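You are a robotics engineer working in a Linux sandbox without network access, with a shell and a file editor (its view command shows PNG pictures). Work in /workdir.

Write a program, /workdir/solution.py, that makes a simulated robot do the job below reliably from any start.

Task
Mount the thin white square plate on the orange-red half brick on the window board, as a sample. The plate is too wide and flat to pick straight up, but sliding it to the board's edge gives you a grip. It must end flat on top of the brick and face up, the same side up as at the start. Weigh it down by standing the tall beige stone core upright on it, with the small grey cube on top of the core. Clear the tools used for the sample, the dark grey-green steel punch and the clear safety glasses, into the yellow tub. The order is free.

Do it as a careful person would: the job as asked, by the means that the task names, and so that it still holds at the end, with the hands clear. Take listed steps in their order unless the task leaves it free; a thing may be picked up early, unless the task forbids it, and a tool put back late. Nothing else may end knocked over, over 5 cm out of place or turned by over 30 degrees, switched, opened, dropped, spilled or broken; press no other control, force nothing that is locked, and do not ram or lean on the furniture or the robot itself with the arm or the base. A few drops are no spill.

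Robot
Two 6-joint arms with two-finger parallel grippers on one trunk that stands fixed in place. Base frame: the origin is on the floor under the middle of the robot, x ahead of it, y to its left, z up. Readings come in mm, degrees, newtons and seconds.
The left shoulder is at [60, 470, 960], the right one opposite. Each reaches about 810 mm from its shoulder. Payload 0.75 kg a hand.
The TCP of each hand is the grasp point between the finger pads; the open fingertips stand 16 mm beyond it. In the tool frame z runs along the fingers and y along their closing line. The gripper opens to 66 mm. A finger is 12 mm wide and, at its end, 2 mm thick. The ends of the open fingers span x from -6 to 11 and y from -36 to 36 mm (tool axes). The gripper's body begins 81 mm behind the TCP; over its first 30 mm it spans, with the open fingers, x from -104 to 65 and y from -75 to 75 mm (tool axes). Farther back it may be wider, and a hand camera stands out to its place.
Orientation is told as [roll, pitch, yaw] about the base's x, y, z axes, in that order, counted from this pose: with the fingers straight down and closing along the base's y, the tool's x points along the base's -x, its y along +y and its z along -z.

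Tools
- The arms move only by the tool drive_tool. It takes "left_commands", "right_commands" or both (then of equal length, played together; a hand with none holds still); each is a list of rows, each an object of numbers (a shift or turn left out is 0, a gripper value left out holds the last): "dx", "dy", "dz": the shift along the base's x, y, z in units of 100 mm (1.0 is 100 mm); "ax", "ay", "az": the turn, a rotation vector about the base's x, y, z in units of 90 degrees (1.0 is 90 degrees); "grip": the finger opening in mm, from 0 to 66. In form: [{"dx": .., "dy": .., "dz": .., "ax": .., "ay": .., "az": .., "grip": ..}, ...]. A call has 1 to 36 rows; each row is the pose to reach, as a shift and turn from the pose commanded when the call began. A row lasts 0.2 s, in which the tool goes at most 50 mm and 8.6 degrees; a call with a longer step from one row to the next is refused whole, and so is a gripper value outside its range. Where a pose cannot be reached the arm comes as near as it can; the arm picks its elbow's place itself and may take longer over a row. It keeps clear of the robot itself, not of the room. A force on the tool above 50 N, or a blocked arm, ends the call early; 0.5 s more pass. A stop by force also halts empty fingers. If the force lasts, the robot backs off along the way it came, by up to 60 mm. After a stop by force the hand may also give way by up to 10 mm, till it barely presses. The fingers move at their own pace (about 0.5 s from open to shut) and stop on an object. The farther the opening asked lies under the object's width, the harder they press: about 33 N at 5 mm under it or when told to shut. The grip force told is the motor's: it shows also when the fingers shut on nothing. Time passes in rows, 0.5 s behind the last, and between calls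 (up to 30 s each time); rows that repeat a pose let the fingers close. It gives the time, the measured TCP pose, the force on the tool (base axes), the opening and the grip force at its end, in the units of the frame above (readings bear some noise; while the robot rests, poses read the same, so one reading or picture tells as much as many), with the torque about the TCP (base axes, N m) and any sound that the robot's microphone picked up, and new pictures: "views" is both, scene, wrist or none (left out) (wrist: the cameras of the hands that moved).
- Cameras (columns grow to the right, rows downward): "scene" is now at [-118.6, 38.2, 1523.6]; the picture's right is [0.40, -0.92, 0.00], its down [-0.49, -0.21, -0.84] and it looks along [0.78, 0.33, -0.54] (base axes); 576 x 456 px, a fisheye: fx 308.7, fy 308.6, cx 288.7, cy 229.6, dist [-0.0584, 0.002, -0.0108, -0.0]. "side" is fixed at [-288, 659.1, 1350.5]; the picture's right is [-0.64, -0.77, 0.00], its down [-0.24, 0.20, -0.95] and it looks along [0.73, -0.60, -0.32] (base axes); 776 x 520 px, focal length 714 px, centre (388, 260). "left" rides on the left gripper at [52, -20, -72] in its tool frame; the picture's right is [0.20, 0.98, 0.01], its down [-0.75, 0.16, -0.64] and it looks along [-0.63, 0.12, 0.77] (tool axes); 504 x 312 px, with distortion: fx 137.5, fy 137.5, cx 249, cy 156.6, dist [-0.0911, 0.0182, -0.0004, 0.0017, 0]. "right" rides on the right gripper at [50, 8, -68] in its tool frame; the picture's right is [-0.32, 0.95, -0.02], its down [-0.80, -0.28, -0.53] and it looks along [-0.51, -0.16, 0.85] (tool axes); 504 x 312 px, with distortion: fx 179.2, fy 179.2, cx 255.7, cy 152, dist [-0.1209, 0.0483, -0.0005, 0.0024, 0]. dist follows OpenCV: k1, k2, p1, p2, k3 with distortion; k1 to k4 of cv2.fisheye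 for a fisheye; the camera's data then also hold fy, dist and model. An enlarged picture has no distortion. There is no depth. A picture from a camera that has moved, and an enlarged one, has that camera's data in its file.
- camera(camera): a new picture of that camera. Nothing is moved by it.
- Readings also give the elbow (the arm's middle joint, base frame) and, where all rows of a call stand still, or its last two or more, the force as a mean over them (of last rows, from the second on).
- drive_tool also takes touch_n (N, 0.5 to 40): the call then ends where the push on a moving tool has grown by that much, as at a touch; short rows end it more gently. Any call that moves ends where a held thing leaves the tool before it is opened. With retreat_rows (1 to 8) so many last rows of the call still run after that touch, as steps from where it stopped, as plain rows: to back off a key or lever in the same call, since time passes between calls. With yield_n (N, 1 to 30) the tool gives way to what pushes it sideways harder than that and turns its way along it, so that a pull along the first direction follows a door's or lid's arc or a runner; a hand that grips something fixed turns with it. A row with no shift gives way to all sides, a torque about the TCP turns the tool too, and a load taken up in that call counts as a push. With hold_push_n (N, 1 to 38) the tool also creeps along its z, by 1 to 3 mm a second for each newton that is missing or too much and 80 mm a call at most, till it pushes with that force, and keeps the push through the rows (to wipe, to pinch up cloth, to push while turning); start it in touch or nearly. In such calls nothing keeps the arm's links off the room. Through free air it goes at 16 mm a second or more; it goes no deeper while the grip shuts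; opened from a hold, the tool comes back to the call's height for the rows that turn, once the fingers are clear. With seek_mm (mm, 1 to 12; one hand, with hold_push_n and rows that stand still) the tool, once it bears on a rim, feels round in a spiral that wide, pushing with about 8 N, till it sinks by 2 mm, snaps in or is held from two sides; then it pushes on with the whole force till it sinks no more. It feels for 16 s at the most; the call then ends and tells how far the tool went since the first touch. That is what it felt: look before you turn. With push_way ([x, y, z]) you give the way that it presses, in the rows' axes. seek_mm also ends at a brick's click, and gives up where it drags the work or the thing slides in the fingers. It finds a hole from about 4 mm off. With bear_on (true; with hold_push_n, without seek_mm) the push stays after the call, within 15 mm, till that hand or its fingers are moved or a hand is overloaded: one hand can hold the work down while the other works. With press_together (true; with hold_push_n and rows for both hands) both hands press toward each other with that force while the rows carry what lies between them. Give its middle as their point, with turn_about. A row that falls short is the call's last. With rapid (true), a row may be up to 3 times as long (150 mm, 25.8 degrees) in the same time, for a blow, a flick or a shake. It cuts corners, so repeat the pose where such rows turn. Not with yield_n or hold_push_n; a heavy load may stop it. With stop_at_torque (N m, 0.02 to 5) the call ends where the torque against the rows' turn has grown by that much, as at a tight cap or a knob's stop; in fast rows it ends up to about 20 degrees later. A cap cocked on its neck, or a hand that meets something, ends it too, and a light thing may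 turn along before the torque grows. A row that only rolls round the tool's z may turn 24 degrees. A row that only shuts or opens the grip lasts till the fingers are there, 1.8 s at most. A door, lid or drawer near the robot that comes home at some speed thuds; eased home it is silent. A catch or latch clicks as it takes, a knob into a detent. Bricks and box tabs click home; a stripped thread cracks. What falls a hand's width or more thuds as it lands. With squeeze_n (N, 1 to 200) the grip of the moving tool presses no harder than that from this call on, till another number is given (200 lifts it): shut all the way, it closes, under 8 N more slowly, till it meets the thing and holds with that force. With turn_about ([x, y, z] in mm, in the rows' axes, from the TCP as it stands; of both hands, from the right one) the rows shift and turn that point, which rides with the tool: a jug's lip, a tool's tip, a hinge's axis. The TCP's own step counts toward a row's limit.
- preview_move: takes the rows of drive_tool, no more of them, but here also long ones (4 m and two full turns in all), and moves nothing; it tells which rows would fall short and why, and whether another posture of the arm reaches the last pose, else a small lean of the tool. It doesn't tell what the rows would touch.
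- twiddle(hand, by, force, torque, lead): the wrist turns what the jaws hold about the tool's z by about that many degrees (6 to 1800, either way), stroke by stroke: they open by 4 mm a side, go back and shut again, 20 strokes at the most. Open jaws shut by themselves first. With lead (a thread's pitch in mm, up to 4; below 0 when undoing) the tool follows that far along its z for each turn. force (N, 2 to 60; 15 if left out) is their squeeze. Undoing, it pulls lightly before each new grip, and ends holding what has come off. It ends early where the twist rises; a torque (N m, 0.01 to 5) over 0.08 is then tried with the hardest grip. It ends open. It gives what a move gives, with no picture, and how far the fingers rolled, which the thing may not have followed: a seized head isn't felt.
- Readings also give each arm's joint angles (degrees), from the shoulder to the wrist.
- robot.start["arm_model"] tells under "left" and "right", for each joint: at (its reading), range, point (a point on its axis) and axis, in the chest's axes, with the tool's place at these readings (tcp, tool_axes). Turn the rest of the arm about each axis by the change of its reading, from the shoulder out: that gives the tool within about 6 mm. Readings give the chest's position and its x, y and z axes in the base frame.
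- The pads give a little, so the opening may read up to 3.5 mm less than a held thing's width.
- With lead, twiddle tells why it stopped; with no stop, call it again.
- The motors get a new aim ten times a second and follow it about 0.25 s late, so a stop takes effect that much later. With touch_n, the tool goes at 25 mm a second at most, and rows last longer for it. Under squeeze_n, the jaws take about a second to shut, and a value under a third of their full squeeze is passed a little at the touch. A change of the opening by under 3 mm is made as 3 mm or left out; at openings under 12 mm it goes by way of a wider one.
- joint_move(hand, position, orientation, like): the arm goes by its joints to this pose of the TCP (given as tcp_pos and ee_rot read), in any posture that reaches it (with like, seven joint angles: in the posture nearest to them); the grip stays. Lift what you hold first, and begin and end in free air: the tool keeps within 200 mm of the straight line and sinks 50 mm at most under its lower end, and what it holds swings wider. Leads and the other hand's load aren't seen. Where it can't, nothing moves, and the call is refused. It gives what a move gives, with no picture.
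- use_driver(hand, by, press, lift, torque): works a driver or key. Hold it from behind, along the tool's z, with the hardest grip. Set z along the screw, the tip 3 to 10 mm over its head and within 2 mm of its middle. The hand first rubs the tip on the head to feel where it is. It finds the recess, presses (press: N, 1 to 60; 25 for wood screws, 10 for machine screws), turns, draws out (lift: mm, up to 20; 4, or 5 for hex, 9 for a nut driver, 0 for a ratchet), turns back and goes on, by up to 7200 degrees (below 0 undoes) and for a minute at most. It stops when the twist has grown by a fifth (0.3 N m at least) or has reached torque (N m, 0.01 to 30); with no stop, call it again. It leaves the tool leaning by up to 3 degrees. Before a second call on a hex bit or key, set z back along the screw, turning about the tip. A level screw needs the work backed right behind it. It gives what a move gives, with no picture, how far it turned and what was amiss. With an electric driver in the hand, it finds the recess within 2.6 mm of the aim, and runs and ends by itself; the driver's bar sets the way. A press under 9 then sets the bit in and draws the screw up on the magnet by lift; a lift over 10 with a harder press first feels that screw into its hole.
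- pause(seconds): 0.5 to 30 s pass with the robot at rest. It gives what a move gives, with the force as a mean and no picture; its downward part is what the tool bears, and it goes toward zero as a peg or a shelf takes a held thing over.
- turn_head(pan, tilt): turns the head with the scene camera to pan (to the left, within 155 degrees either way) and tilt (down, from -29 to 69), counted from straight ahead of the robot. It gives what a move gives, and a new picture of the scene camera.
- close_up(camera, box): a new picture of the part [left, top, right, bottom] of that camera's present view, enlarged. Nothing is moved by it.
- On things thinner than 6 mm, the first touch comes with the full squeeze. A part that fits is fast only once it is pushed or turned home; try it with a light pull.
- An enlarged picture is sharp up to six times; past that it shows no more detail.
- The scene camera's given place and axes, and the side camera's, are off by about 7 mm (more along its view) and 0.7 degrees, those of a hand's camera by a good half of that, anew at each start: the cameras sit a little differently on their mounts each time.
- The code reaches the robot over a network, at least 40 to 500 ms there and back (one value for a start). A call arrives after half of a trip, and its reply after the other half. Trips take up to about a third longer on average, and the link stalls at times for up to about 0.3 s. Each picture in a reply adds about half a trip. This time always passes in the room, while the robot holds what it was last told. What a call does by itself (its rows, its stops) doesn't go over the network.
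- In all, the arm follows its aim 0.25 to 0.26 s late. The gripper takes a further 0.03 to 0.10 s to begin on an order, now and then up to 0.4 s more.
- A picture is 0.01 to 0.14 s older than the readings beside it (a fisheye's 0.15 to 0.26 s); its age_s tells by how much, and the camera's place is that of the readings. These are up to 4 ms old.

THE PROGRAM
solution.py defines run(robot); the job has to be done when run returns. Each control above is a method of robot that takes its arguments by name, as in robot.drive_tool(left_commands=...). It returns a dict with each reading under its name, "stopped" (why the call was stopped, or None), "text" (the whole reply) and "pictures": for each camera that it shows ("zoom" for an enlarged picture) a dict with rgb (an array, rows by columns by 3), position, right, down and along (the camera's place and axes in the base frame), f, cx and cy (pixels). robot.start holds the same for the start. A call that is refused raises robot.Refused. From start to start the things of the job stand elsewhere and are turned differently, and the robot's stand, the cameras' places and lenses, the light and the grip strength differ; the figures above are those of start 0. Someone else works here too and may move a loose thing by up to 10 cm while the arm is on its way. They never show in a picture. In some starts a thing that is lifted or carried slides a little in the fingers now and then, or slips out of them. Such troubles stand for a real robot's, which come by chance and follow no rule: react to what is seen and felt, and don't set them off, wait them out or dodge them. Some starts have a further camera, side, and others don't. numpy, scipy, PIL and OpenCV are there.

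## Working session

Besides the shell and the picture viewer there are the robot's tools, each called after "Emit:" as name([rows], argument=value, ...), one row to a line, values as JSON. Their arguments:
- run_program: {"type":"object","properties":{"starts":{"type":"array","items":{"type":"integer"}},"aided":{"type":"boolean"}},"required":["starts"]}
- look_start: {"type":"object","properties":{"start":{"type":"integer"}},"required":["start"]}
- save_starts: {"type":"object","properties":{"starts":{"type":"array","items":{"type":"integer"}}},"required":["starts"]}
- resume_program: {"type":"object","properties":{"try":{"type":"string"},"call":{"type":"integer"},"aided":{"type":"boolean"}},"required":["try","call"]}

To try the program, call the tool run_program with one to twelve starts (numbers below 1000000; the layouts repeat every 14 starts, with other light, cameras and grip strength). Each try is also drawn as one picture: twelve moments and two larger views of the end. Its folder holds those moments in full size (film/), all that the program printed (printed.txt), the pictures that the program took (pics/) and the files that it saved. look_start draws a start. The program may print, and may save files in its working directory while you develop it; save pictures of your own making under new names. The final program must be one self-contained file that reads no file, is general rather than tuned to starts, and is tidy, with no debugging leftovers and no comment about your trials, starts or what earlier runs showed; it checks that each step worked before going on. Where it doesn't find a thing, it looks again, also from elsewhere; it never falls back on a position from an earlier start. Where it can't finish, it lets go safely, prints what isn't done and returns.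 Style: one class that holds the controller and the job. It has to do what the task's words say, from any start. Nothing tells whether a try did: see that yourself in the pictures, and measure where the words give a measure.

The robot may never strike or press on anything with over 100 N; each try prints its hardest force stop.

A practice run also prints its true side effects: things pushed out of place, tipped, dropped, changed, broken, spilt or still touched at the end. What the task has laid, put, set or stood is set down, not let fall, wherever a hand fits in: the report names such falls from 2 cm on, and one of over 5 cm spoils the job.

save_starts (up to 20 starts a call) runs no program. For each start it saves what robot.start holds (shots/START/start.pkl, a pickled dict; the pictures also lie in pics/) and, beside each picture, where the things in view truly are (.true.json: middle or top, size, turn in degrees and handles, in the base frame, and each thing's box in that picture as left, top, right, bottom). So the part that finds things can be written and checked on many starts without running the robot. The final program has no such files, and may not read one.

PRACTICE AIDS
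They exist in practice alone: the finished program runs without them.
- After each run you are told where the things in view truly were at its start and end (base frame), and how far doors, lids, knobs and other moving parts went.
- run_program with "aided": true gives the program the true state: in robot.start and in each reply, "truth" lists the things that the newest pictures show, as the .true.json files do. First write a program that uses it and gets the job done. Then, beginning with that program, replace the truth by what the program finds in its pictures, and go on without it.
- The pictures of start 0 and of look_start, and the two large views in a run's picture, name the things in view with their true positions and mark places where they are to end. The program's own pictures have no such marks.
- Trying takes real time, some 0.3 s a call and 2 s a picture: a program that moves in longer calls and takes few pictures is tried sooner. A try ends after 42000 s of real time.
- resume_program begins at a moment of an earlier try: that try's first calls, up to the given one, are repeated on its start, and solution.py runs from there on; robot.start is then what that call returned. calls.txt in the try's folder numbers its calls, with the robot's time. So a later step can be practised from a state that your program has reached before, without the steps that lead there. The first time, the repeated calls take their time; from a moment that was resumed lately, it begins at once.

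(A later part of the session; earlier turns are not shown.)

```bash
cd /workdir; ls; wc -l src/*.py; cat build.sh par.sh
```

```text
__pycache__
ba.py
build.sh
core.py
dev.py
e1.py
e2.py
e3.py
e4.py
e5.py
e6.py
e7.py
e8.py
e9.py
ed.py
full.py
kin.py
layouts.pkl
lg.sh
lib.py
long.sh
mont.py
off.py
par.sh
pics
reg.py
runs
sh.sh
shots
sim.py
solution.py
src
src_v1
src_v2
src_v3
start0
summ.py
t1.py
t10.py
t11.py
t12.py
t13.py
t14.py
t15.py
t16.py
t17.py
t18.py
t19.py
t2.py
t20.py
t21.py
t22.py
t23.py
t24.py
t25.py
t26.py
t27.py
t28.py
t29.py
t3.py
t30.py
t31.py
t32.py
t33.py
t34.py
t4.py
t5.py
t6.py
t7.py
t8.py
t9.py
v
x1.py
x2.py
x3.py
   96 src/dev_log.py
  119 src/p0_head.py
  118 src/p1_geom.py
   92 src/p2_see.py
  340 src/p3_move.py
  137 src/p4_calib.py
  283 src/p5_find.py
  358 src/p6_plan.py
  264 src/p7_job.py
 1807 total
#!/bin/sh
# build.sh           -> final solution.py ; build.sh extra.py... -> dev build
cd /workdir; cat src/p[0-9]_*.py > core.py
if [ $# -gt 0 ]; then cat core.py src/dev_log.py "$@" > solution.py; else cp core.py solution.py; fi
python -m py_compile solution.py
#!/bin/bash
# par.sh first last jitter : sim.py on both CPUs
export OMP_NUM_THREADS=1 OPENBLAS_NUM_THREADS=1; m=$(( ($1+$2)/2 ))
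timeout 560 python sim.py $1 $m $3 > v/s1.txt 2>&1 & timeout 560 python sim.py $m $2 $3 > v/s2.txt 2>&1; wait; cat v/s1.txt v/s2.txt
```

```bash
cd /workdir; cat src/p7_job.py
```

```text
    # ---------------------------------------------------------------- the job

    def approach(self, hand, name, pose, hover):
        """Goes near a thing and looks at it again. Gives the tool pose for where it really is."""
        planned = self.things[name]
        self.travel(hand, hover)
        views = [self.board_view(), self.hand_view(hand)]
        if self.look_again(name, views):
            raise self.Setback("something has been moved")
        _, self.things[name] = self.confirm(name, planned, self.evidence_near(name, planned, views))
        pose = self.things[name] @ np.linalg.inv(planned) @ pose
        touching = "board", name, SUPPORTS.get(name)
        if self.clearance(hand, self.joints_for(hand, pose[None]), None, touching)[0] < -4:
            raise self.Setback(f"there is no room for the hand at the {name}")
        return pose

    def take_hold(self, name, hand, grip):
        """Closes the fingers on a thing, and gives the tool pose at which they did."""
        opening, least_width, force = GRIPS[name]
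        self.set_fingers(hand, opening)
        grip = self.approach(hand, name, grip, grip @ self.shift(z=-60))
        try:
            self.close_in(hand, grip @ self.shift(z=[-48, -34]))
            if name == "punch":
                self.feel(hand, self.shift(z=-2) @ grip)
            else:
                self.close_in(hand, grip @ self.shift(z=[-12, 0]))
            self.check_still_there(hand, name)
            self.last_grip = self.tool(hand)
            self.set_fingers(hand, 0, squeeze_n=force)
            if self.opening(hand) < least_width:
                raise self.Setback(f"the fingers missed the {name}")
        except self.Setback:
            self.back_out(hand, name)
            raise
        return grip

    def back_out(self, hand, name):
        self.set_fingers(hand, GRIPS[name][0])
        self.glide(hand, self.tool_pose(hand, self.goal(hand)) @ self.shift(z=-60))

    def pick(self, name, hand, grip):
        grip = self.take_hold(name, hand, grip)
        self.held[hand] = name, self.in_hand(name, self.tool(hand), self.things.pop(name))
        self.glide(hand, self.shift(z=40) @ grip)

    def slide(self, name):
        """Draws a thing along the board, out of a place where it can't be gripped for lifting."""
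        hand, grip, shift = self.best_slide(name)
        grip = self.take_hold(name, hand, grip)
        try:
            self.glide(hand, self.shift(z=1) @ grip)
            self.glide(hand, self.shift(*shift, 1) @ grip)
            self.things[name] = self.tool(hand) @ self.in_hand(name, grip, self.things[name])
        finally:
            self.back_out(hand, name)

    def put(self, hand, target):
        """Brings the held thing over its place, looks at both, sets it down and lets go."""
        name, above = self.held[hand][0], self.shift(z=self.lift_for(target))
        for looks in range(6):
            cost, pose = self.best_place(hand, *self.held[hand], target, self.goal(hand), least=-2)
            if np.isinf(cost) or looks == 5:
                raise self.Setback(f"the {name} can't be set down as it is held")
            if looks and self.miss(hand, above @ pose) < 16:
                break
            self.travel(hand, above @ pose)
            views = [self.board_view(), self.hand_view(hand)]
            self.refit_load(hand, views)
            self.look_again(target, views)
        if target == "tub":
            self.glide(hand, self.shift(z=-10) @ above @ pose)
            self.feel(hand, pose, 40 if self.cleared else 15, 40)
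        else:
            self.feel(hand, pose)
        self.check_still_there(hand, target)
        if target == "brick":
            self.check_lower_finger(hand)
        self.let_go(hand, target)

    def check_still_there(self, hand, name):
        """Takes a last look at a thing before the fingers open or close."""
        if name in self.things:
            space = self.things[name][:3, 3] + self.corners((-130, -130, -50), (130, 130, 50))
            if self.has_moved(name, [self.scene_view(space), self.hand_view(hand)]):
                raise self.Setback(f"someone has moved the {name}")

    def check_lower_finger(self, hand):
        """Opens the fingers a little. If that lifts the hand, the lower one is over the brick."""
        tool = self.tool(hand)
        self.set_fingers(hand, 26)
        if self.tool(hand)[Z, 3] > tool[Z, 3] + 3:
            self.set_fingers(hand, 0)
            self.things["brick"] = self.shift(*-7 * tool[:2, Z]) @ self.things["brick"]
            raise self.Setback("the lower finger bears on the brick")

    def let_go(self, hand, target):
        """Opens the fingers and draws them away."""
        name, in_hand = self.held[hand]
        pose = self.resting_pose(name, self.tool(hand) @ in_hand, target)
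        aim = self.tool_pose(hand, self.goal(hand))
        self.set_fingers(hand, GRIPS[name][0])
        del self.held[hand]
        if target == "tub":
            self.cleared[name] = pose
            self.glide(hand, self.shift(z=self.lift_for(target)) @ aim, 16)
        else:
            self.things[name] = pose
            self.glide(hand, aim @ self.shift(z=-60))

    def resting_pose(self, name, pose, target):
        """Where a thing that is let go comes to rest; in the tub, counted from the tub's floor."""
        attitude = self.turn(Z, self.heading(pose[:, X]))
        if target == "tub" and self.cleared:
            return np.linalg.inv(self.floor_of("tub")) @ pose
        if target == "tub":
            flip = 180 * (pose[Z, X] < 0)
            return attitude @ self.turn(Z, flip) @ self.across_tub(name, flip)
        return self.shift(*pose[:2, 3], self.floor_of(target)[Z, 3] + SIZES[name][Z] / 2) @ attitude

    def drag_plate(self, way):
        """Slides the plate over the board by the shifts of a way, pressing on its top."""
        hand, press, shifts = self.best_touch(8 * self.board[:3, X], DRAG_OPENING, way)
        self.set_fingers(hand, DRAG_OPENING)
        press = self.approach(hand, "plate", press, self.shift(z=40) @ press)
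        try:
            self.feel(hand, press)
            self.check_still_there(hand, "plate")
            stops = self.shift(*shifts.T, (self.tool(hand) - press)[Z, 3]) @ press
            path = np.vstack([self.line(a, b) for a, b in zip(stops, stops[1:])])
            path = self.shift(z=-self.overtravel(hand, path, DRAG_FORCE)) @ path
            self.glide(hand, path[0])
            self.follow(hand, self.joints_for(hand, path), 10)
        finally:
            self.glide(hand, self.shift(z=45) @ self.tool_pose(hand, self.goal(hand)))

    def push_plate(self, shift):
        """Pushes the plate a short way by its rim, which puts no load on what it lies on."""
        ahead = shift / np.linalg.norm(shift)
        rim = SIZES["plate"][X] / 2 / np.abs(ahead @ self.things["plate"][:2, :2]).max()
        spot = np.r_[-(rim + 4 + RUN_UP) * ahead, 2.5 - SIZES["plate"][Z]]
        way = [(RUN_UP + min(np.linalg.norm(shift), 70)) * ahead]
        hand, start, shifts = self.best_touch(spot, 0, way)
        self.set_fingers(hand, 0)
        start = self.approach(hand, "plate", start, self.shift(z=40) @ start)
        try:
            self.close_in(hand, self.shift(z=np.array([28, 14, 5, 0])) @ start)
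            self.check_still_there(hand, "plate")
            self.close_in(hand, self.shift(*shifts[1:].T) @ start)
        finally:
            away = self.shift(*-RUN_UP * ahead, 45)
            self.glide(hand, away @ self.tool_pose(hand, self.goal(hand)))

    def plate_to_edge(self):
        """Drags the plate toward the board's edge; if that hasn't done it, pushes it there."""
        via, end = self.way_to_edge()
        if self.tries < 3 or self.tries % 3 == 0:
            self.drag_plate([via, end])
        else:
            self.push_plate(via if np.linalg.norm(via) > 25 else end)

    def is_done(self, name):
        if name in TOOLS:
            return name in self.cleared
        support = SUPPORTS[name]
        if not {name, support} <= set(self.things) or (support in SUPPORTS and not self.is_done(support)):
            return False
        x, y, z = (self.things[name] - self.top_of(support))[:3, 3]
        return abs(z - SIZES[name][Z] / 2) < 3 and np.hypot(x, y) < min(SIZES[support][:2]) / 2

    def advance(self, name):
        """Takes the next step toward having a thing where it belongs."""
        target = SUPPORTS.get(name, "tub")
        for needed in {name, target} - set(self.things):
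            raise self.Setback(f"no sign of the {needed}")
        if name == "core" and self.nudges < 3 and np.linalg.norm(self.way_to_middle()) > 8:
            self.nudges += 1
            self.push_plate(self.way_to_middle())
        elif name == "punch" and self.tries % 5 == 4 and "glasses" in self.things:
            self.bring("glasses", "board")
        else:
            self.bring(name, target)

    def bring(self, name, target):
        """Takes a thing to a target or, if no grip serves for that, to a better place."""
        self.known_places.clear()
        _, hand, grip = self.best_grip(name, self.things[name], target)
        if hand:
            self.pick(name, hand, grip)
            self.put(hand, target)
        elif name == "plate":
            self.plate_to_edge()
        elif target == "board":
            self.slide(name)
        else:
            self.bring(name, "board")

    def still_holds(self, hand):
        """Tells whether a hand has its load yet. A tool lost near the tub may have fallen in."""
        if hand not in self.held:
            return False
        name, in_hand = self.held[hand]
        self.attempt(self.set_fingers, hand, 0)
        if self.opening(hand) >= GRIPS[name][1]:
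            return True
        del self.held[hand]
        pose = self.tool(hand) @ in_hand
        if name in TOOLS and np.linalg.norm((pose - self.floor_of("tub"))[:2, 3]) < SIZES["tub"][X]:
            pose[:3, 3] = self.floor_of("tub")[:3, 3] + (0, 0, self.height_of(name, pose))
            self.dropped[name] = self.resting_pose(name, pose, "tub")
        return False

    def recover(self, hand):
        """Empties a hand after a setback: its load goes to its place, the board, or straight down."""
        name = self.held[hand][0]
        for target in [SUPPORTS.get(name, "tub")] * 2 + ["board"] * 2:
            if self.still_holds(hand):
                self.attempt(self.put, hand, target)
        if self.still_holds(hand):
            self.attempt(self.feel, hand, self.tool(hand), 0, self.on_board(self.tool(hand))[Z])
            self.attempt(self.let_go, hand, "board")

    def attempt(self, action, *arguments):
        """Tells whether an action went through."""
        try:
            action(*arguments)
        except (self.Setback, self.robot.Refused) as setback:
            print(f"Setback: {setback}")
            return False
        return True

    def work(self):
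        """Surveys the board and takes a step, till all is done or has been tried too often."""
        tries = dict.fromkeys(ORDER, 0)
        for _ in range(len(ORDER) * MOST_TRIES):
            if not self.attempt(self.survey):
                continue
            left = [name for name in ORDER if not self.is_done(name)]
            ready = [name for name in left
                     if tries[name] < MOST_TRIES and SUPPORTS.get(name) not in left]
            if not ready:
                break
            if set(TOOLS) <= set(ready):
                # The punch needs the whole tub to go in.
                ready.remove("glasses")
            name = min(ready, key=lambda name: tries[name] // 6)
            self.tries = tries[name]
            tries[name] += 1
            self.attempt(self.advance, name)
            for hand in list(self.held):
                self.recover(hand)

    def run(self):
        if any(self.attempt(self.calibrate) for _ in range(3)):
            self.work()
        for hand in SIDES:
            self.attempt(self.rest, hand)
        undone = [name for name in ORDER if not self.is_done(name)]
        print(f"Not in place: {', '.join(undone)}." if undone else "The job is done.")


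def run(robot):
    Job(robot).run()
```

```bash
cd /workdir; cat src/p0_head.py src/p1_geom.py src/p2_see.py
```

```text
"""Mounts the plate on the brick, weighs it down with core and cube, and clears the tools away.

Lengths are in mm and angles in degrees. Poses are 4 x 4 matrices in the base frame, or stacks of
them. A thing's frame lies in its middle. The board's frame lies in the right front corner of its
top, with x toward the window and y along the front edge.
"""
import itertools

import cv2
import numpy as np
from scipy.optimize import least_squares
from scipy.sparse.csgraph import dijkstra
from scipy.spatial import ConvexHull
from scipy.spatial.transform import Rotation

X, Y, Z = range(3)

# The arms.
SIDES = {"left": -1, "right": 1}
SHOULDERS = {"left": (60, 470, 960), "right": (60, -470, 960)}
UPPER_ARM, FOREARM, HAND = (59.55, 0, 300), 300, 199.7
JOINT_LIMITS = np.array([[-150, -95, 17, -173, 8, -173], [150, 69, 168, 173, 125, 173]])
JOINT_LEVERS = np.array([9, 9, 7, 3, 3.5, 2])
FOLDED = np.array([0.0, -35, 100, 0, 105, 0])
FULL_OPENING = 66
FINGERTIP = 16
PAD_X = 2.5
REST_X, REST_Z = 160, 1150
OWN_TABLE = (-600, -620, 700), (180, 620, 836)
# The gravity torque in N m against which a shoulder is still sure to rise.
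MOST_STRAIN = 10.3
# How far a moving hand may hang below its aim, per kg of load.
SAG = 25
# First guess of each joint's lag while its angle falls and rises: at no load, and per N m.
LAGS = np.array([[(0.17, 0), (0.4, 0.35), (0.3, 0.2), (0.3, 0.7), (0.4, 1.0), (0.5, 0)],
                 [(-0.17, 0), (-0.3, 0.08), (-0.2, 0.07), (-0.3, 0.7), (-0.4, 1.0), (-0.5, 0)]])

# The room, as boxes in the board's frame.
USUAL_BOARD_HEIGHT = 865
BOARD_DEPTH, WORK_SPAN = 255, (60, 860)
ROOM = {"board": ((0, -150, -600), (500, 1150, 0)),
        "window": ((254, -150, -50), (600, 1200, 1200)),
        "right wall": ((40, -1200, -600), (600, 40, 1200)),
        "right reveal": ((170, -150, -50), (600, 90, 1200)),
        "left wall": ((40, 1060, -600), (600, 2000, 1200)),
        "laser level": ((20, 840, -50), (300, 1100, 290))}
UNSURVEYED = (-10, 0, 0), (300, 1100, 150)

# The things: size, weight in kg, and colour with its spread. A colour is log(red / green),
# log(blue / green) and log(green), each less the board's.
SIZES = {"tub": (149, 149, 130), "brick": (70, 100, 62), "plate": (86, 86, 9),
         "core": (56, 56, 145), "punch": (182, 24, 21), "glasses": (132, 37, 38),
         "cube": (40, 40, 40)}
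WEIGHTS = {"plate": 0.06, "core": 0.63, "punch": 0.35, "glasses": 0.03, "cube": 0.13}
COLOURS = {"tub": ((0.15, -0.66, 0.05), (0.08, 0.25, 0.6)),
           "brick": ((0.35, -0.33, 0.05), (0.1, 0.15, 0.45)),
           "plate": ((-0.03, 0.08, 0.75), (0.08, 0.1, 0.35)),
           "core": ((0.08, -0.15, 0.15), (0.06, 0.08, 0.45)),
           "punch": ((-0.09, 0.04, -0.2), (0.05, 0.07, 0.35)),
           "glasses": ((-0.06, 0.1, 0.3), (0.05, 0.08, 0.5)),
           "cube": ((-0.03, 0.02, -0.05), (0.05, 0.07, 0.4))}
TUB_FOOT_RADIUS, TUB_WALL = 61, 3
# Half of the least turn that leaves a thing looking the same, and the rolls at which it can rest.
SWINGS = {"tub": 0, "brick": 90, "plate": 45, "core": 90, "punch": 180, "glasses": 180, "cube": 45}
ROLLS = {"core": (0, 90), "glasses": (0, 90, 180, 270)}
TOOLS = "punch", "glasses"
SUPPORTS = {"plate": "brick", "core": "plate", "cube": "core"}
# The opening before a grip, the least width of a good grip, and its force in N.
GRIPS = {"plate": (66, 3, 200), "core": (66, 48, 200), "punch": (40, 15, 200),
         "glasses": (51, 14, 15), "cube": (62, 33, 25)}

ORDER = TOOLS + tuple(SUPPORTS)
DRAG_OPENING, DRAG_FORCE = 28, 9
RUN_UP = 9
RELAY_SPOT = 110, 390
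MOST_TRIES = 12

# The finder.
GOOD_SCORE, FAIR_SCORE, POOR_SCORE, NEUTRAL_SCORE = 0.33, 0.28, 0.2, 0.13
SCORE_FACTORS = {"glasses": 0.82}
# How much better a held thing has to fit elsewhere to count as slid, if not by a fifth.
SLID_FACTORS = {"core": 1.05, "cube": 1.35}
EDGE_BINS = 12
UNSEEN = 0.2


class Job:
    """The controller of both arms, with its eyes, and the job that they do."""

    class Setback(Exception):
        """A step didn't go as planned."""

    def __init__(self, robot):
        self.robot = robot
        self.reading = robot.start
        self.head_picture = robot.start["pictures"]["scene"]
        self.mounts = {hand: np.linalg.inv(self.read_pose(hand))
                       @ self.told_pose(robot.start["pictures"][hand]) for hand in SIDES}
        self.mount_errors = {camera: np.eye(4) for camera in ("scene", *SIDES)}
        self.joint_errors = {hand: np.zeros(6) for hand in SIDES}
        self.base_errors = {hand: np.eye(4) for hand in SIDES}
        self.aims = {hand: self.read_pose(hand) for hand in SIDES}
        self.lags = {hand: LAGS.copy() for hand in SIDES}
        self.goals = {hand: self.read_joints(hand) for hand in SIDES}
        self.slack = {hand: np.ones(6) for hand in SIDES}
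        self.trim = np.zeros(3)
        self.edge_models = {name: self.edge_model(name) for name in SIZES}
        self.board = self.shift(z=USUAL_BOARD_HEIGHT)
        self.board_colours = {}
        self.things = {}
        self.held = {}
        self.hands = list(SIDES)
        self.cleared = {}
        self.dropped = {}
        self.last_grip = None
        self.nudges = 0
        self.tries = 0
        self.known_places = {}

    # ---------------------------------------------------------------- geometry

    @staticmethod
    def turn(axis, degrees):
        angle = np.radians(degrees)
        pose = np.tile(np.eye(4), np.shape(angle) + (1, 1))
        i, j = (axis + 1) % 3, (axis + 2) % 3
        pose[..., i, i] = pose[..., j, j] = np.cos(angle)
        pose[..., j, i], pose[..., i, j] = np.sin(angle), -np.sin(angle)
        return pose

    @staticmethod
    def shift(x=0.0, y=0.0, z=0.0):
        offset = np.stack(np.broadcast_arrays(x, y, z), -1)
        pose = np.tile(np.eye(4), offset.shape[:-1] + (1, 1))
        pose[..., :3, 3] = offset
        return pose

    @staticmethod
    def make_pose(position, rotation):
        pose = np.eye(4)
        pose[:3, :3], pose[:3, 3] = rotation.as_matrix(), position
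        return pose

    @staticmethod
    def apply(pose, points):
        return np.asarray(points) @ np.swapaxes(pose[..., :3, :3], -1, -2) + pose[..., None, :3, 3]

    @staticmethod
    def combinations(*values):
        return [axis.ravel() for axis in np.meshgrid(*values, indexing="ij")]

    @staticmethod
    def corners(low, high):
        return np.array(list(itertools.product(*zip(low, high))), float)

    @staticmethod
    def corner(side, other_side, opposite):
        """The angle between two sides of a triangle."""
        cosine = (side ** 2 + other_side ** 2 - opposite ** 2) / (2 * side * other_side + 1e-9)
        return np.degrees(np.arccos(np.clip(cosine, -1, 1)))

    @staticmethod
    def rod(start, end, radius, end_radius=None, sides=8):
        """The corners of a prism or cone between two points."""
        along = np.subtract(end, start) / np.linalg.norm(np.subtract(end, start))
        across = np.cross(along, (0, 0, 1) if abs(along[Z]) < 0.9 else (1, 0, 0))
        across /= np.linalg.norm(across)
        angles = np.arange(sides)[:, None] * 2 * np.pi / sides
        ring = np.cos(angles) * across + np.sin(angles) * np.cross(along, across)
        return np.vstack([start + ring * radius, end + ring * (end_radius or radius)])

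    def link_poses(self, hand, joints):
        """The frames of upper arm, forearm, wrist and tool."""
        q, side = np.moveaxis(joints, -1, 0), SIDES[hand]
        base = self.base_errors[hand] @ self.shift(*SHOULDERS[hand])
        upper = base @ self.turn(Z, side * q[0]) @ self.turn(Y, q[1])
        fore = upper @ self.shift(*UPPER_ARM) @ self.turn(Y, q[2] - 90)
        wrist = fore @ self.shift(FOREARM) @ self.turn(X, side * q[3]) @ self.turn(Y, q[4])
        tool = wrist @ self.shift(HAND) @ self.turn(X, side * q[5]) @ self.turn(Y, 90)
        return upper, fore, wrist, tool

    def tool_pose(self, hand, joints):
        return self.link_poses(hand, joints)[-1]

    def joints_for(self, hand, pose):
        """Inverse kinematics with the elbow up. Out of reach, the elbow comes out straight."""
        pose = np.linalg.inv(self.base_errors[hand]) @ pose
        wrist = pose[..., :3, 3] - HAND * pose[..., :3, Z] - SHOULDERS[hand]
        reach, upper = np.linalg.norm(wrist, axis=-1), np.linalg.norm(UPPER_ARM)
        waist = np.degrees(np.arctan2(wrist[..., Y], wrist[..., X]))
        rise = np.degrees(np.arcsin(wrist[..., Z] / reach))
        upright = np.degrees(np.arctan2(UPPER_ARM[Z], UPPER_ARM[X]))
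        shoulder = upright - rise - self.corner(reach, upper, FOREARM)
        dip = self.corner(reach, FOREARM, upper) - rise
        rest = self.turn(Y, -dip) @ self.turn(Z, -waist) @ pose @ self.turn(Y, -90)
        roll = np.degrees(np.arctan2(rest[..., 1, 0], -rest[..., 2, 0]))
        pitch = np.degrees(np.arccos(np.clip(rest[..., 0, 0], -1, 1)))
        spin = np.degrees(np.arctan2(rest[..., 0, 1], rest[..., 0, 2]))
        side = SIDES[hand]
        return np.stack([side * waist, shoulder, dip + 90 - shoulder, side * roll, pitch,
                         side * spin], -1)

    def read_pose(self, hand):
        angles = Rotation.from_euler("xyz", self.reading[f"{hand}_ee_rot"], degrees=True)
        return self.make_pose(self.reading[f"{hand}_tcp_pos"], angles) @ self.turn(Y, 180)

    def read_joints(self, hand):
        return self.joints_for(hand, self.base_errors[hand] @ self.read_pose(hand))

    def joints(self, hand):
        """The true joint angles, as far as they are known."""
        return self.read_joints(hand) + self.joint_errors[hand]

    def tool(self, hand):
        return self.tool_pose(hand, self.joints(hand))

    def opening(self, hand):
        return self.reading[f"{hand}_gripper_width"]

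    def arm_parts(self, hand, opening):
        """The arm as blocks of eight corners, each with the number of its link; fingers first."""
        def finger(side, near, far):
            return np.array([(PAD_X + x * width / 2, side * (opening / 2 + y * thickness), z)
                             for x in (-1, 1) for y in (0, 1) for z, width, thickness in (near, far)])

        tip, knuckle, root = (FINGERTIP, 9, 3), (-44, 38, 29), (-70, 40, 29)
        lens = self.mounts[hand][:3, 3]
        blocks = [finger(side, *ends) for ends in ((knuckle, tip), (root, knuckle)) for side in (-1, 1)]
        blocks += [self.corners((-28, -72, -100), (32, 72, -70)),
                   self.corners((-112, -22, -138), (-30, 22, -97)),
                   self.corners(lens - (14, 13, 24), lens + (17, 13, 8)),
                   self.corners((-28, -25, -140), (28, 25, -100))]
        return [(3, block) for block in blocks] + [
            (2, self.corners((-22, -28, -22), (70, 28, 42))),
            (1, self.corners((-25, -32, -28), (290, 32, 28))),
            (0, self.corners((-25, -45, 0), (70, 45, 325)))]

    # ---------------------------------------------------------------- pictures

    def told_pose(self, picture):
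        axes = np.array([picture["right"], picture["down"], picture["along"]]).T
        return self.make_pose(picture["position"], Rotation.from_matrix(axes))

    @staticmethod
    def lens(f, cx, cy):
        return np.array([[f, 0, cx], [0, f, cy], [0, 0, 1.0]])

    def camera_pose(self, view):
        """Where a view was truly taken from, as far as the calibration tells."""
        camera = view["camera"]
        pose = view["mount"] @ self.mount_errors[camera]
        if camera in SIDES:
            pose = self.tool_pose(camera, view["joints"] + self.joint_errors[camera]) @ pose
        return pose

    def project(self, view, points):
        rays = self.apply(np.linalg.inv(self.camera_pose(view)), points) @ view["lens"].T
        return np.clip(rays[..., :2] / np.maximum(rays[..., 2:], 1), -9999, 9999)

    def unproject(self, view, pixels, height):
        pose = self.camera_pose(view)
        rays = np.c_[pixels, np.ones(len(pixels))] @ np.linalg.inv(view["lens"]).T @ pose[:3, :3].T
        return pose[:3, 3] + rays * (height - pose[Z, 3]) / rays[:, 2:]

    def covered(self, view, blocks, rim):
        """The pixels of a view that convex blocks cover, with a rim round them."""
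        mask = np.zeros(view["rgb"].shape[:2], np.uint8)
        for block in blocks:
            hull = cv2.convexHull(self.project(view, block).round().astype(np.int32))
            cv2.fillConvexPoly(mask, hull, 1)
        return cv2.dilate(mask, np.ones((2 * rim + 1, 2 * rim + 1))) > 0

    def scene_view(self, points):
        """Close-ups of the head camera that take in the points, joined into one picture."""
        head = self.head_picture
        local = self.apply(np.linalg.inv(self.told_pose(head) @ self.mount_errors["scene"]), points)
        rays = local[:, :2] / local[:, 2:]
        pixels = cv2.fisheye.distortPoints(rays[None], self.lens(head["f"], head["cx"], head["cy"]),
                                           np.array(head["dist"], float))[0]
        limit = np.array(head["rgb"].shape[1::-1]) - 1
        low, high = np.clip(pixels.min(0), 0, limit), np.clip(pixels.max(0), 0, limit)
        count = max(1, round((high[0] - low[0]) / (0.45 * head["f"])))
        cuts = np.linspace(low[0], high[0], count + 1)
        tiles = []
        for left, right in zip(cuts, cuts[1:]):
            box = max(left - 4, 0), low[1], min(right + 4, limit[0]), high[1]
            reply = self.robot.close_up(camera="scene", box=[int(side) for side in box])
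            tiles.append(reply["pictures"]["zoom"])
        return self.join(tiles, rays)

    def join(self, tiles, rays):
        f = np.clip(max(tile["f"] for tile in tiles), 1100, 1500)
        lens, size = self.lens(f, *(-f * rays.min(0))), (f * np.ptp(rays, axis=0)).astype(int)
        rgb, seen = np.zeros((size[1], size[0], 3), np.uint8), np.zeros(size[::-1], bool)
        for tile in tiles:
            warp = (lens @ np.linalg.inv(self.lens(tile["f"], tile["cx"], tile["cy"])))[:2]
            inside = cv2.warpAffine(np.ones(tile["rgb"].shape[:2]), warp, size) > 0.999
            rgb[inside] = cv2.warpAffine(np.asarray(tile["rgb"], np.uint8), warp, size)[inside]
            seen |= inside
        view = {"camera": "scene", "mount": self.told_pose(tiles[0]), "lens": lens, "rgb": rgb}
        for hand in SIDES:
            links = self.link_poses(hand, self.joints(hand))
            parts = self.arm_parts(hand, self.opening(hand))
            seen &= ~self.covered(view, [self.apply(links[link], block) for link, block in parts], 3)
        return {**view, "seen": seen}

    def hand_view(self, hand):
        """A new picture of a hand's camera, redrawn without distortion."""
        picture = self.robot.camera(camera=hand)["pictures"][hand]
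        rgb, lens = np.asarray(picture["rgb"], np.uint8), self.lens(220, 300, 220)
        maps = cv2.initUndistortRectifyMap(
            self.lens(picture["f"], picture["cx"], picture["cy"]),
            np.array(picture.get("dist", np.zeros(5)), float), None, lens, (600, 440), cv2.CV_32FC1)
        view = {"camera": hand, "mount": self.mounts[hand], "lens": lens,
                "joints": self.read_joints(hand),
                "rgb": cv2.remap(rgb, *maps, cv2.INTER_CUBIC)}
        seen = cv2.remap(np.ones(rgb.shape[:2]), *maps, cv2.INTER_LINEAR) > 0.999
        fingers = [self.apply(self.tool(hand), block)
                   for _, block in self.arm_parts(hand, self.opening(hand))[:2]]
        return {**view, "seen": seen & ~self.covered(view, fingers, 5)}

    def plan_view(self, view, frame, xs, ys):
        """What a view shows of a level plane, as seen from above, and where it shows it."""
        x, y = np.meshgrid(xs, ys, indexing="ij")
        points = self.apply(frame, np.dstack([x, y, np.zeros_like(x)]))
        pixels = self.project(view, points).astype(np.float32)
        seen = cv2.remap(view["seen"].astype(np.uint8), pixels, None, cv2.INTER_NEAREST) > 0
        return cv2.remap(view["rgb"], pixels, None, cv2.INTER_CUBIC), seen
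```

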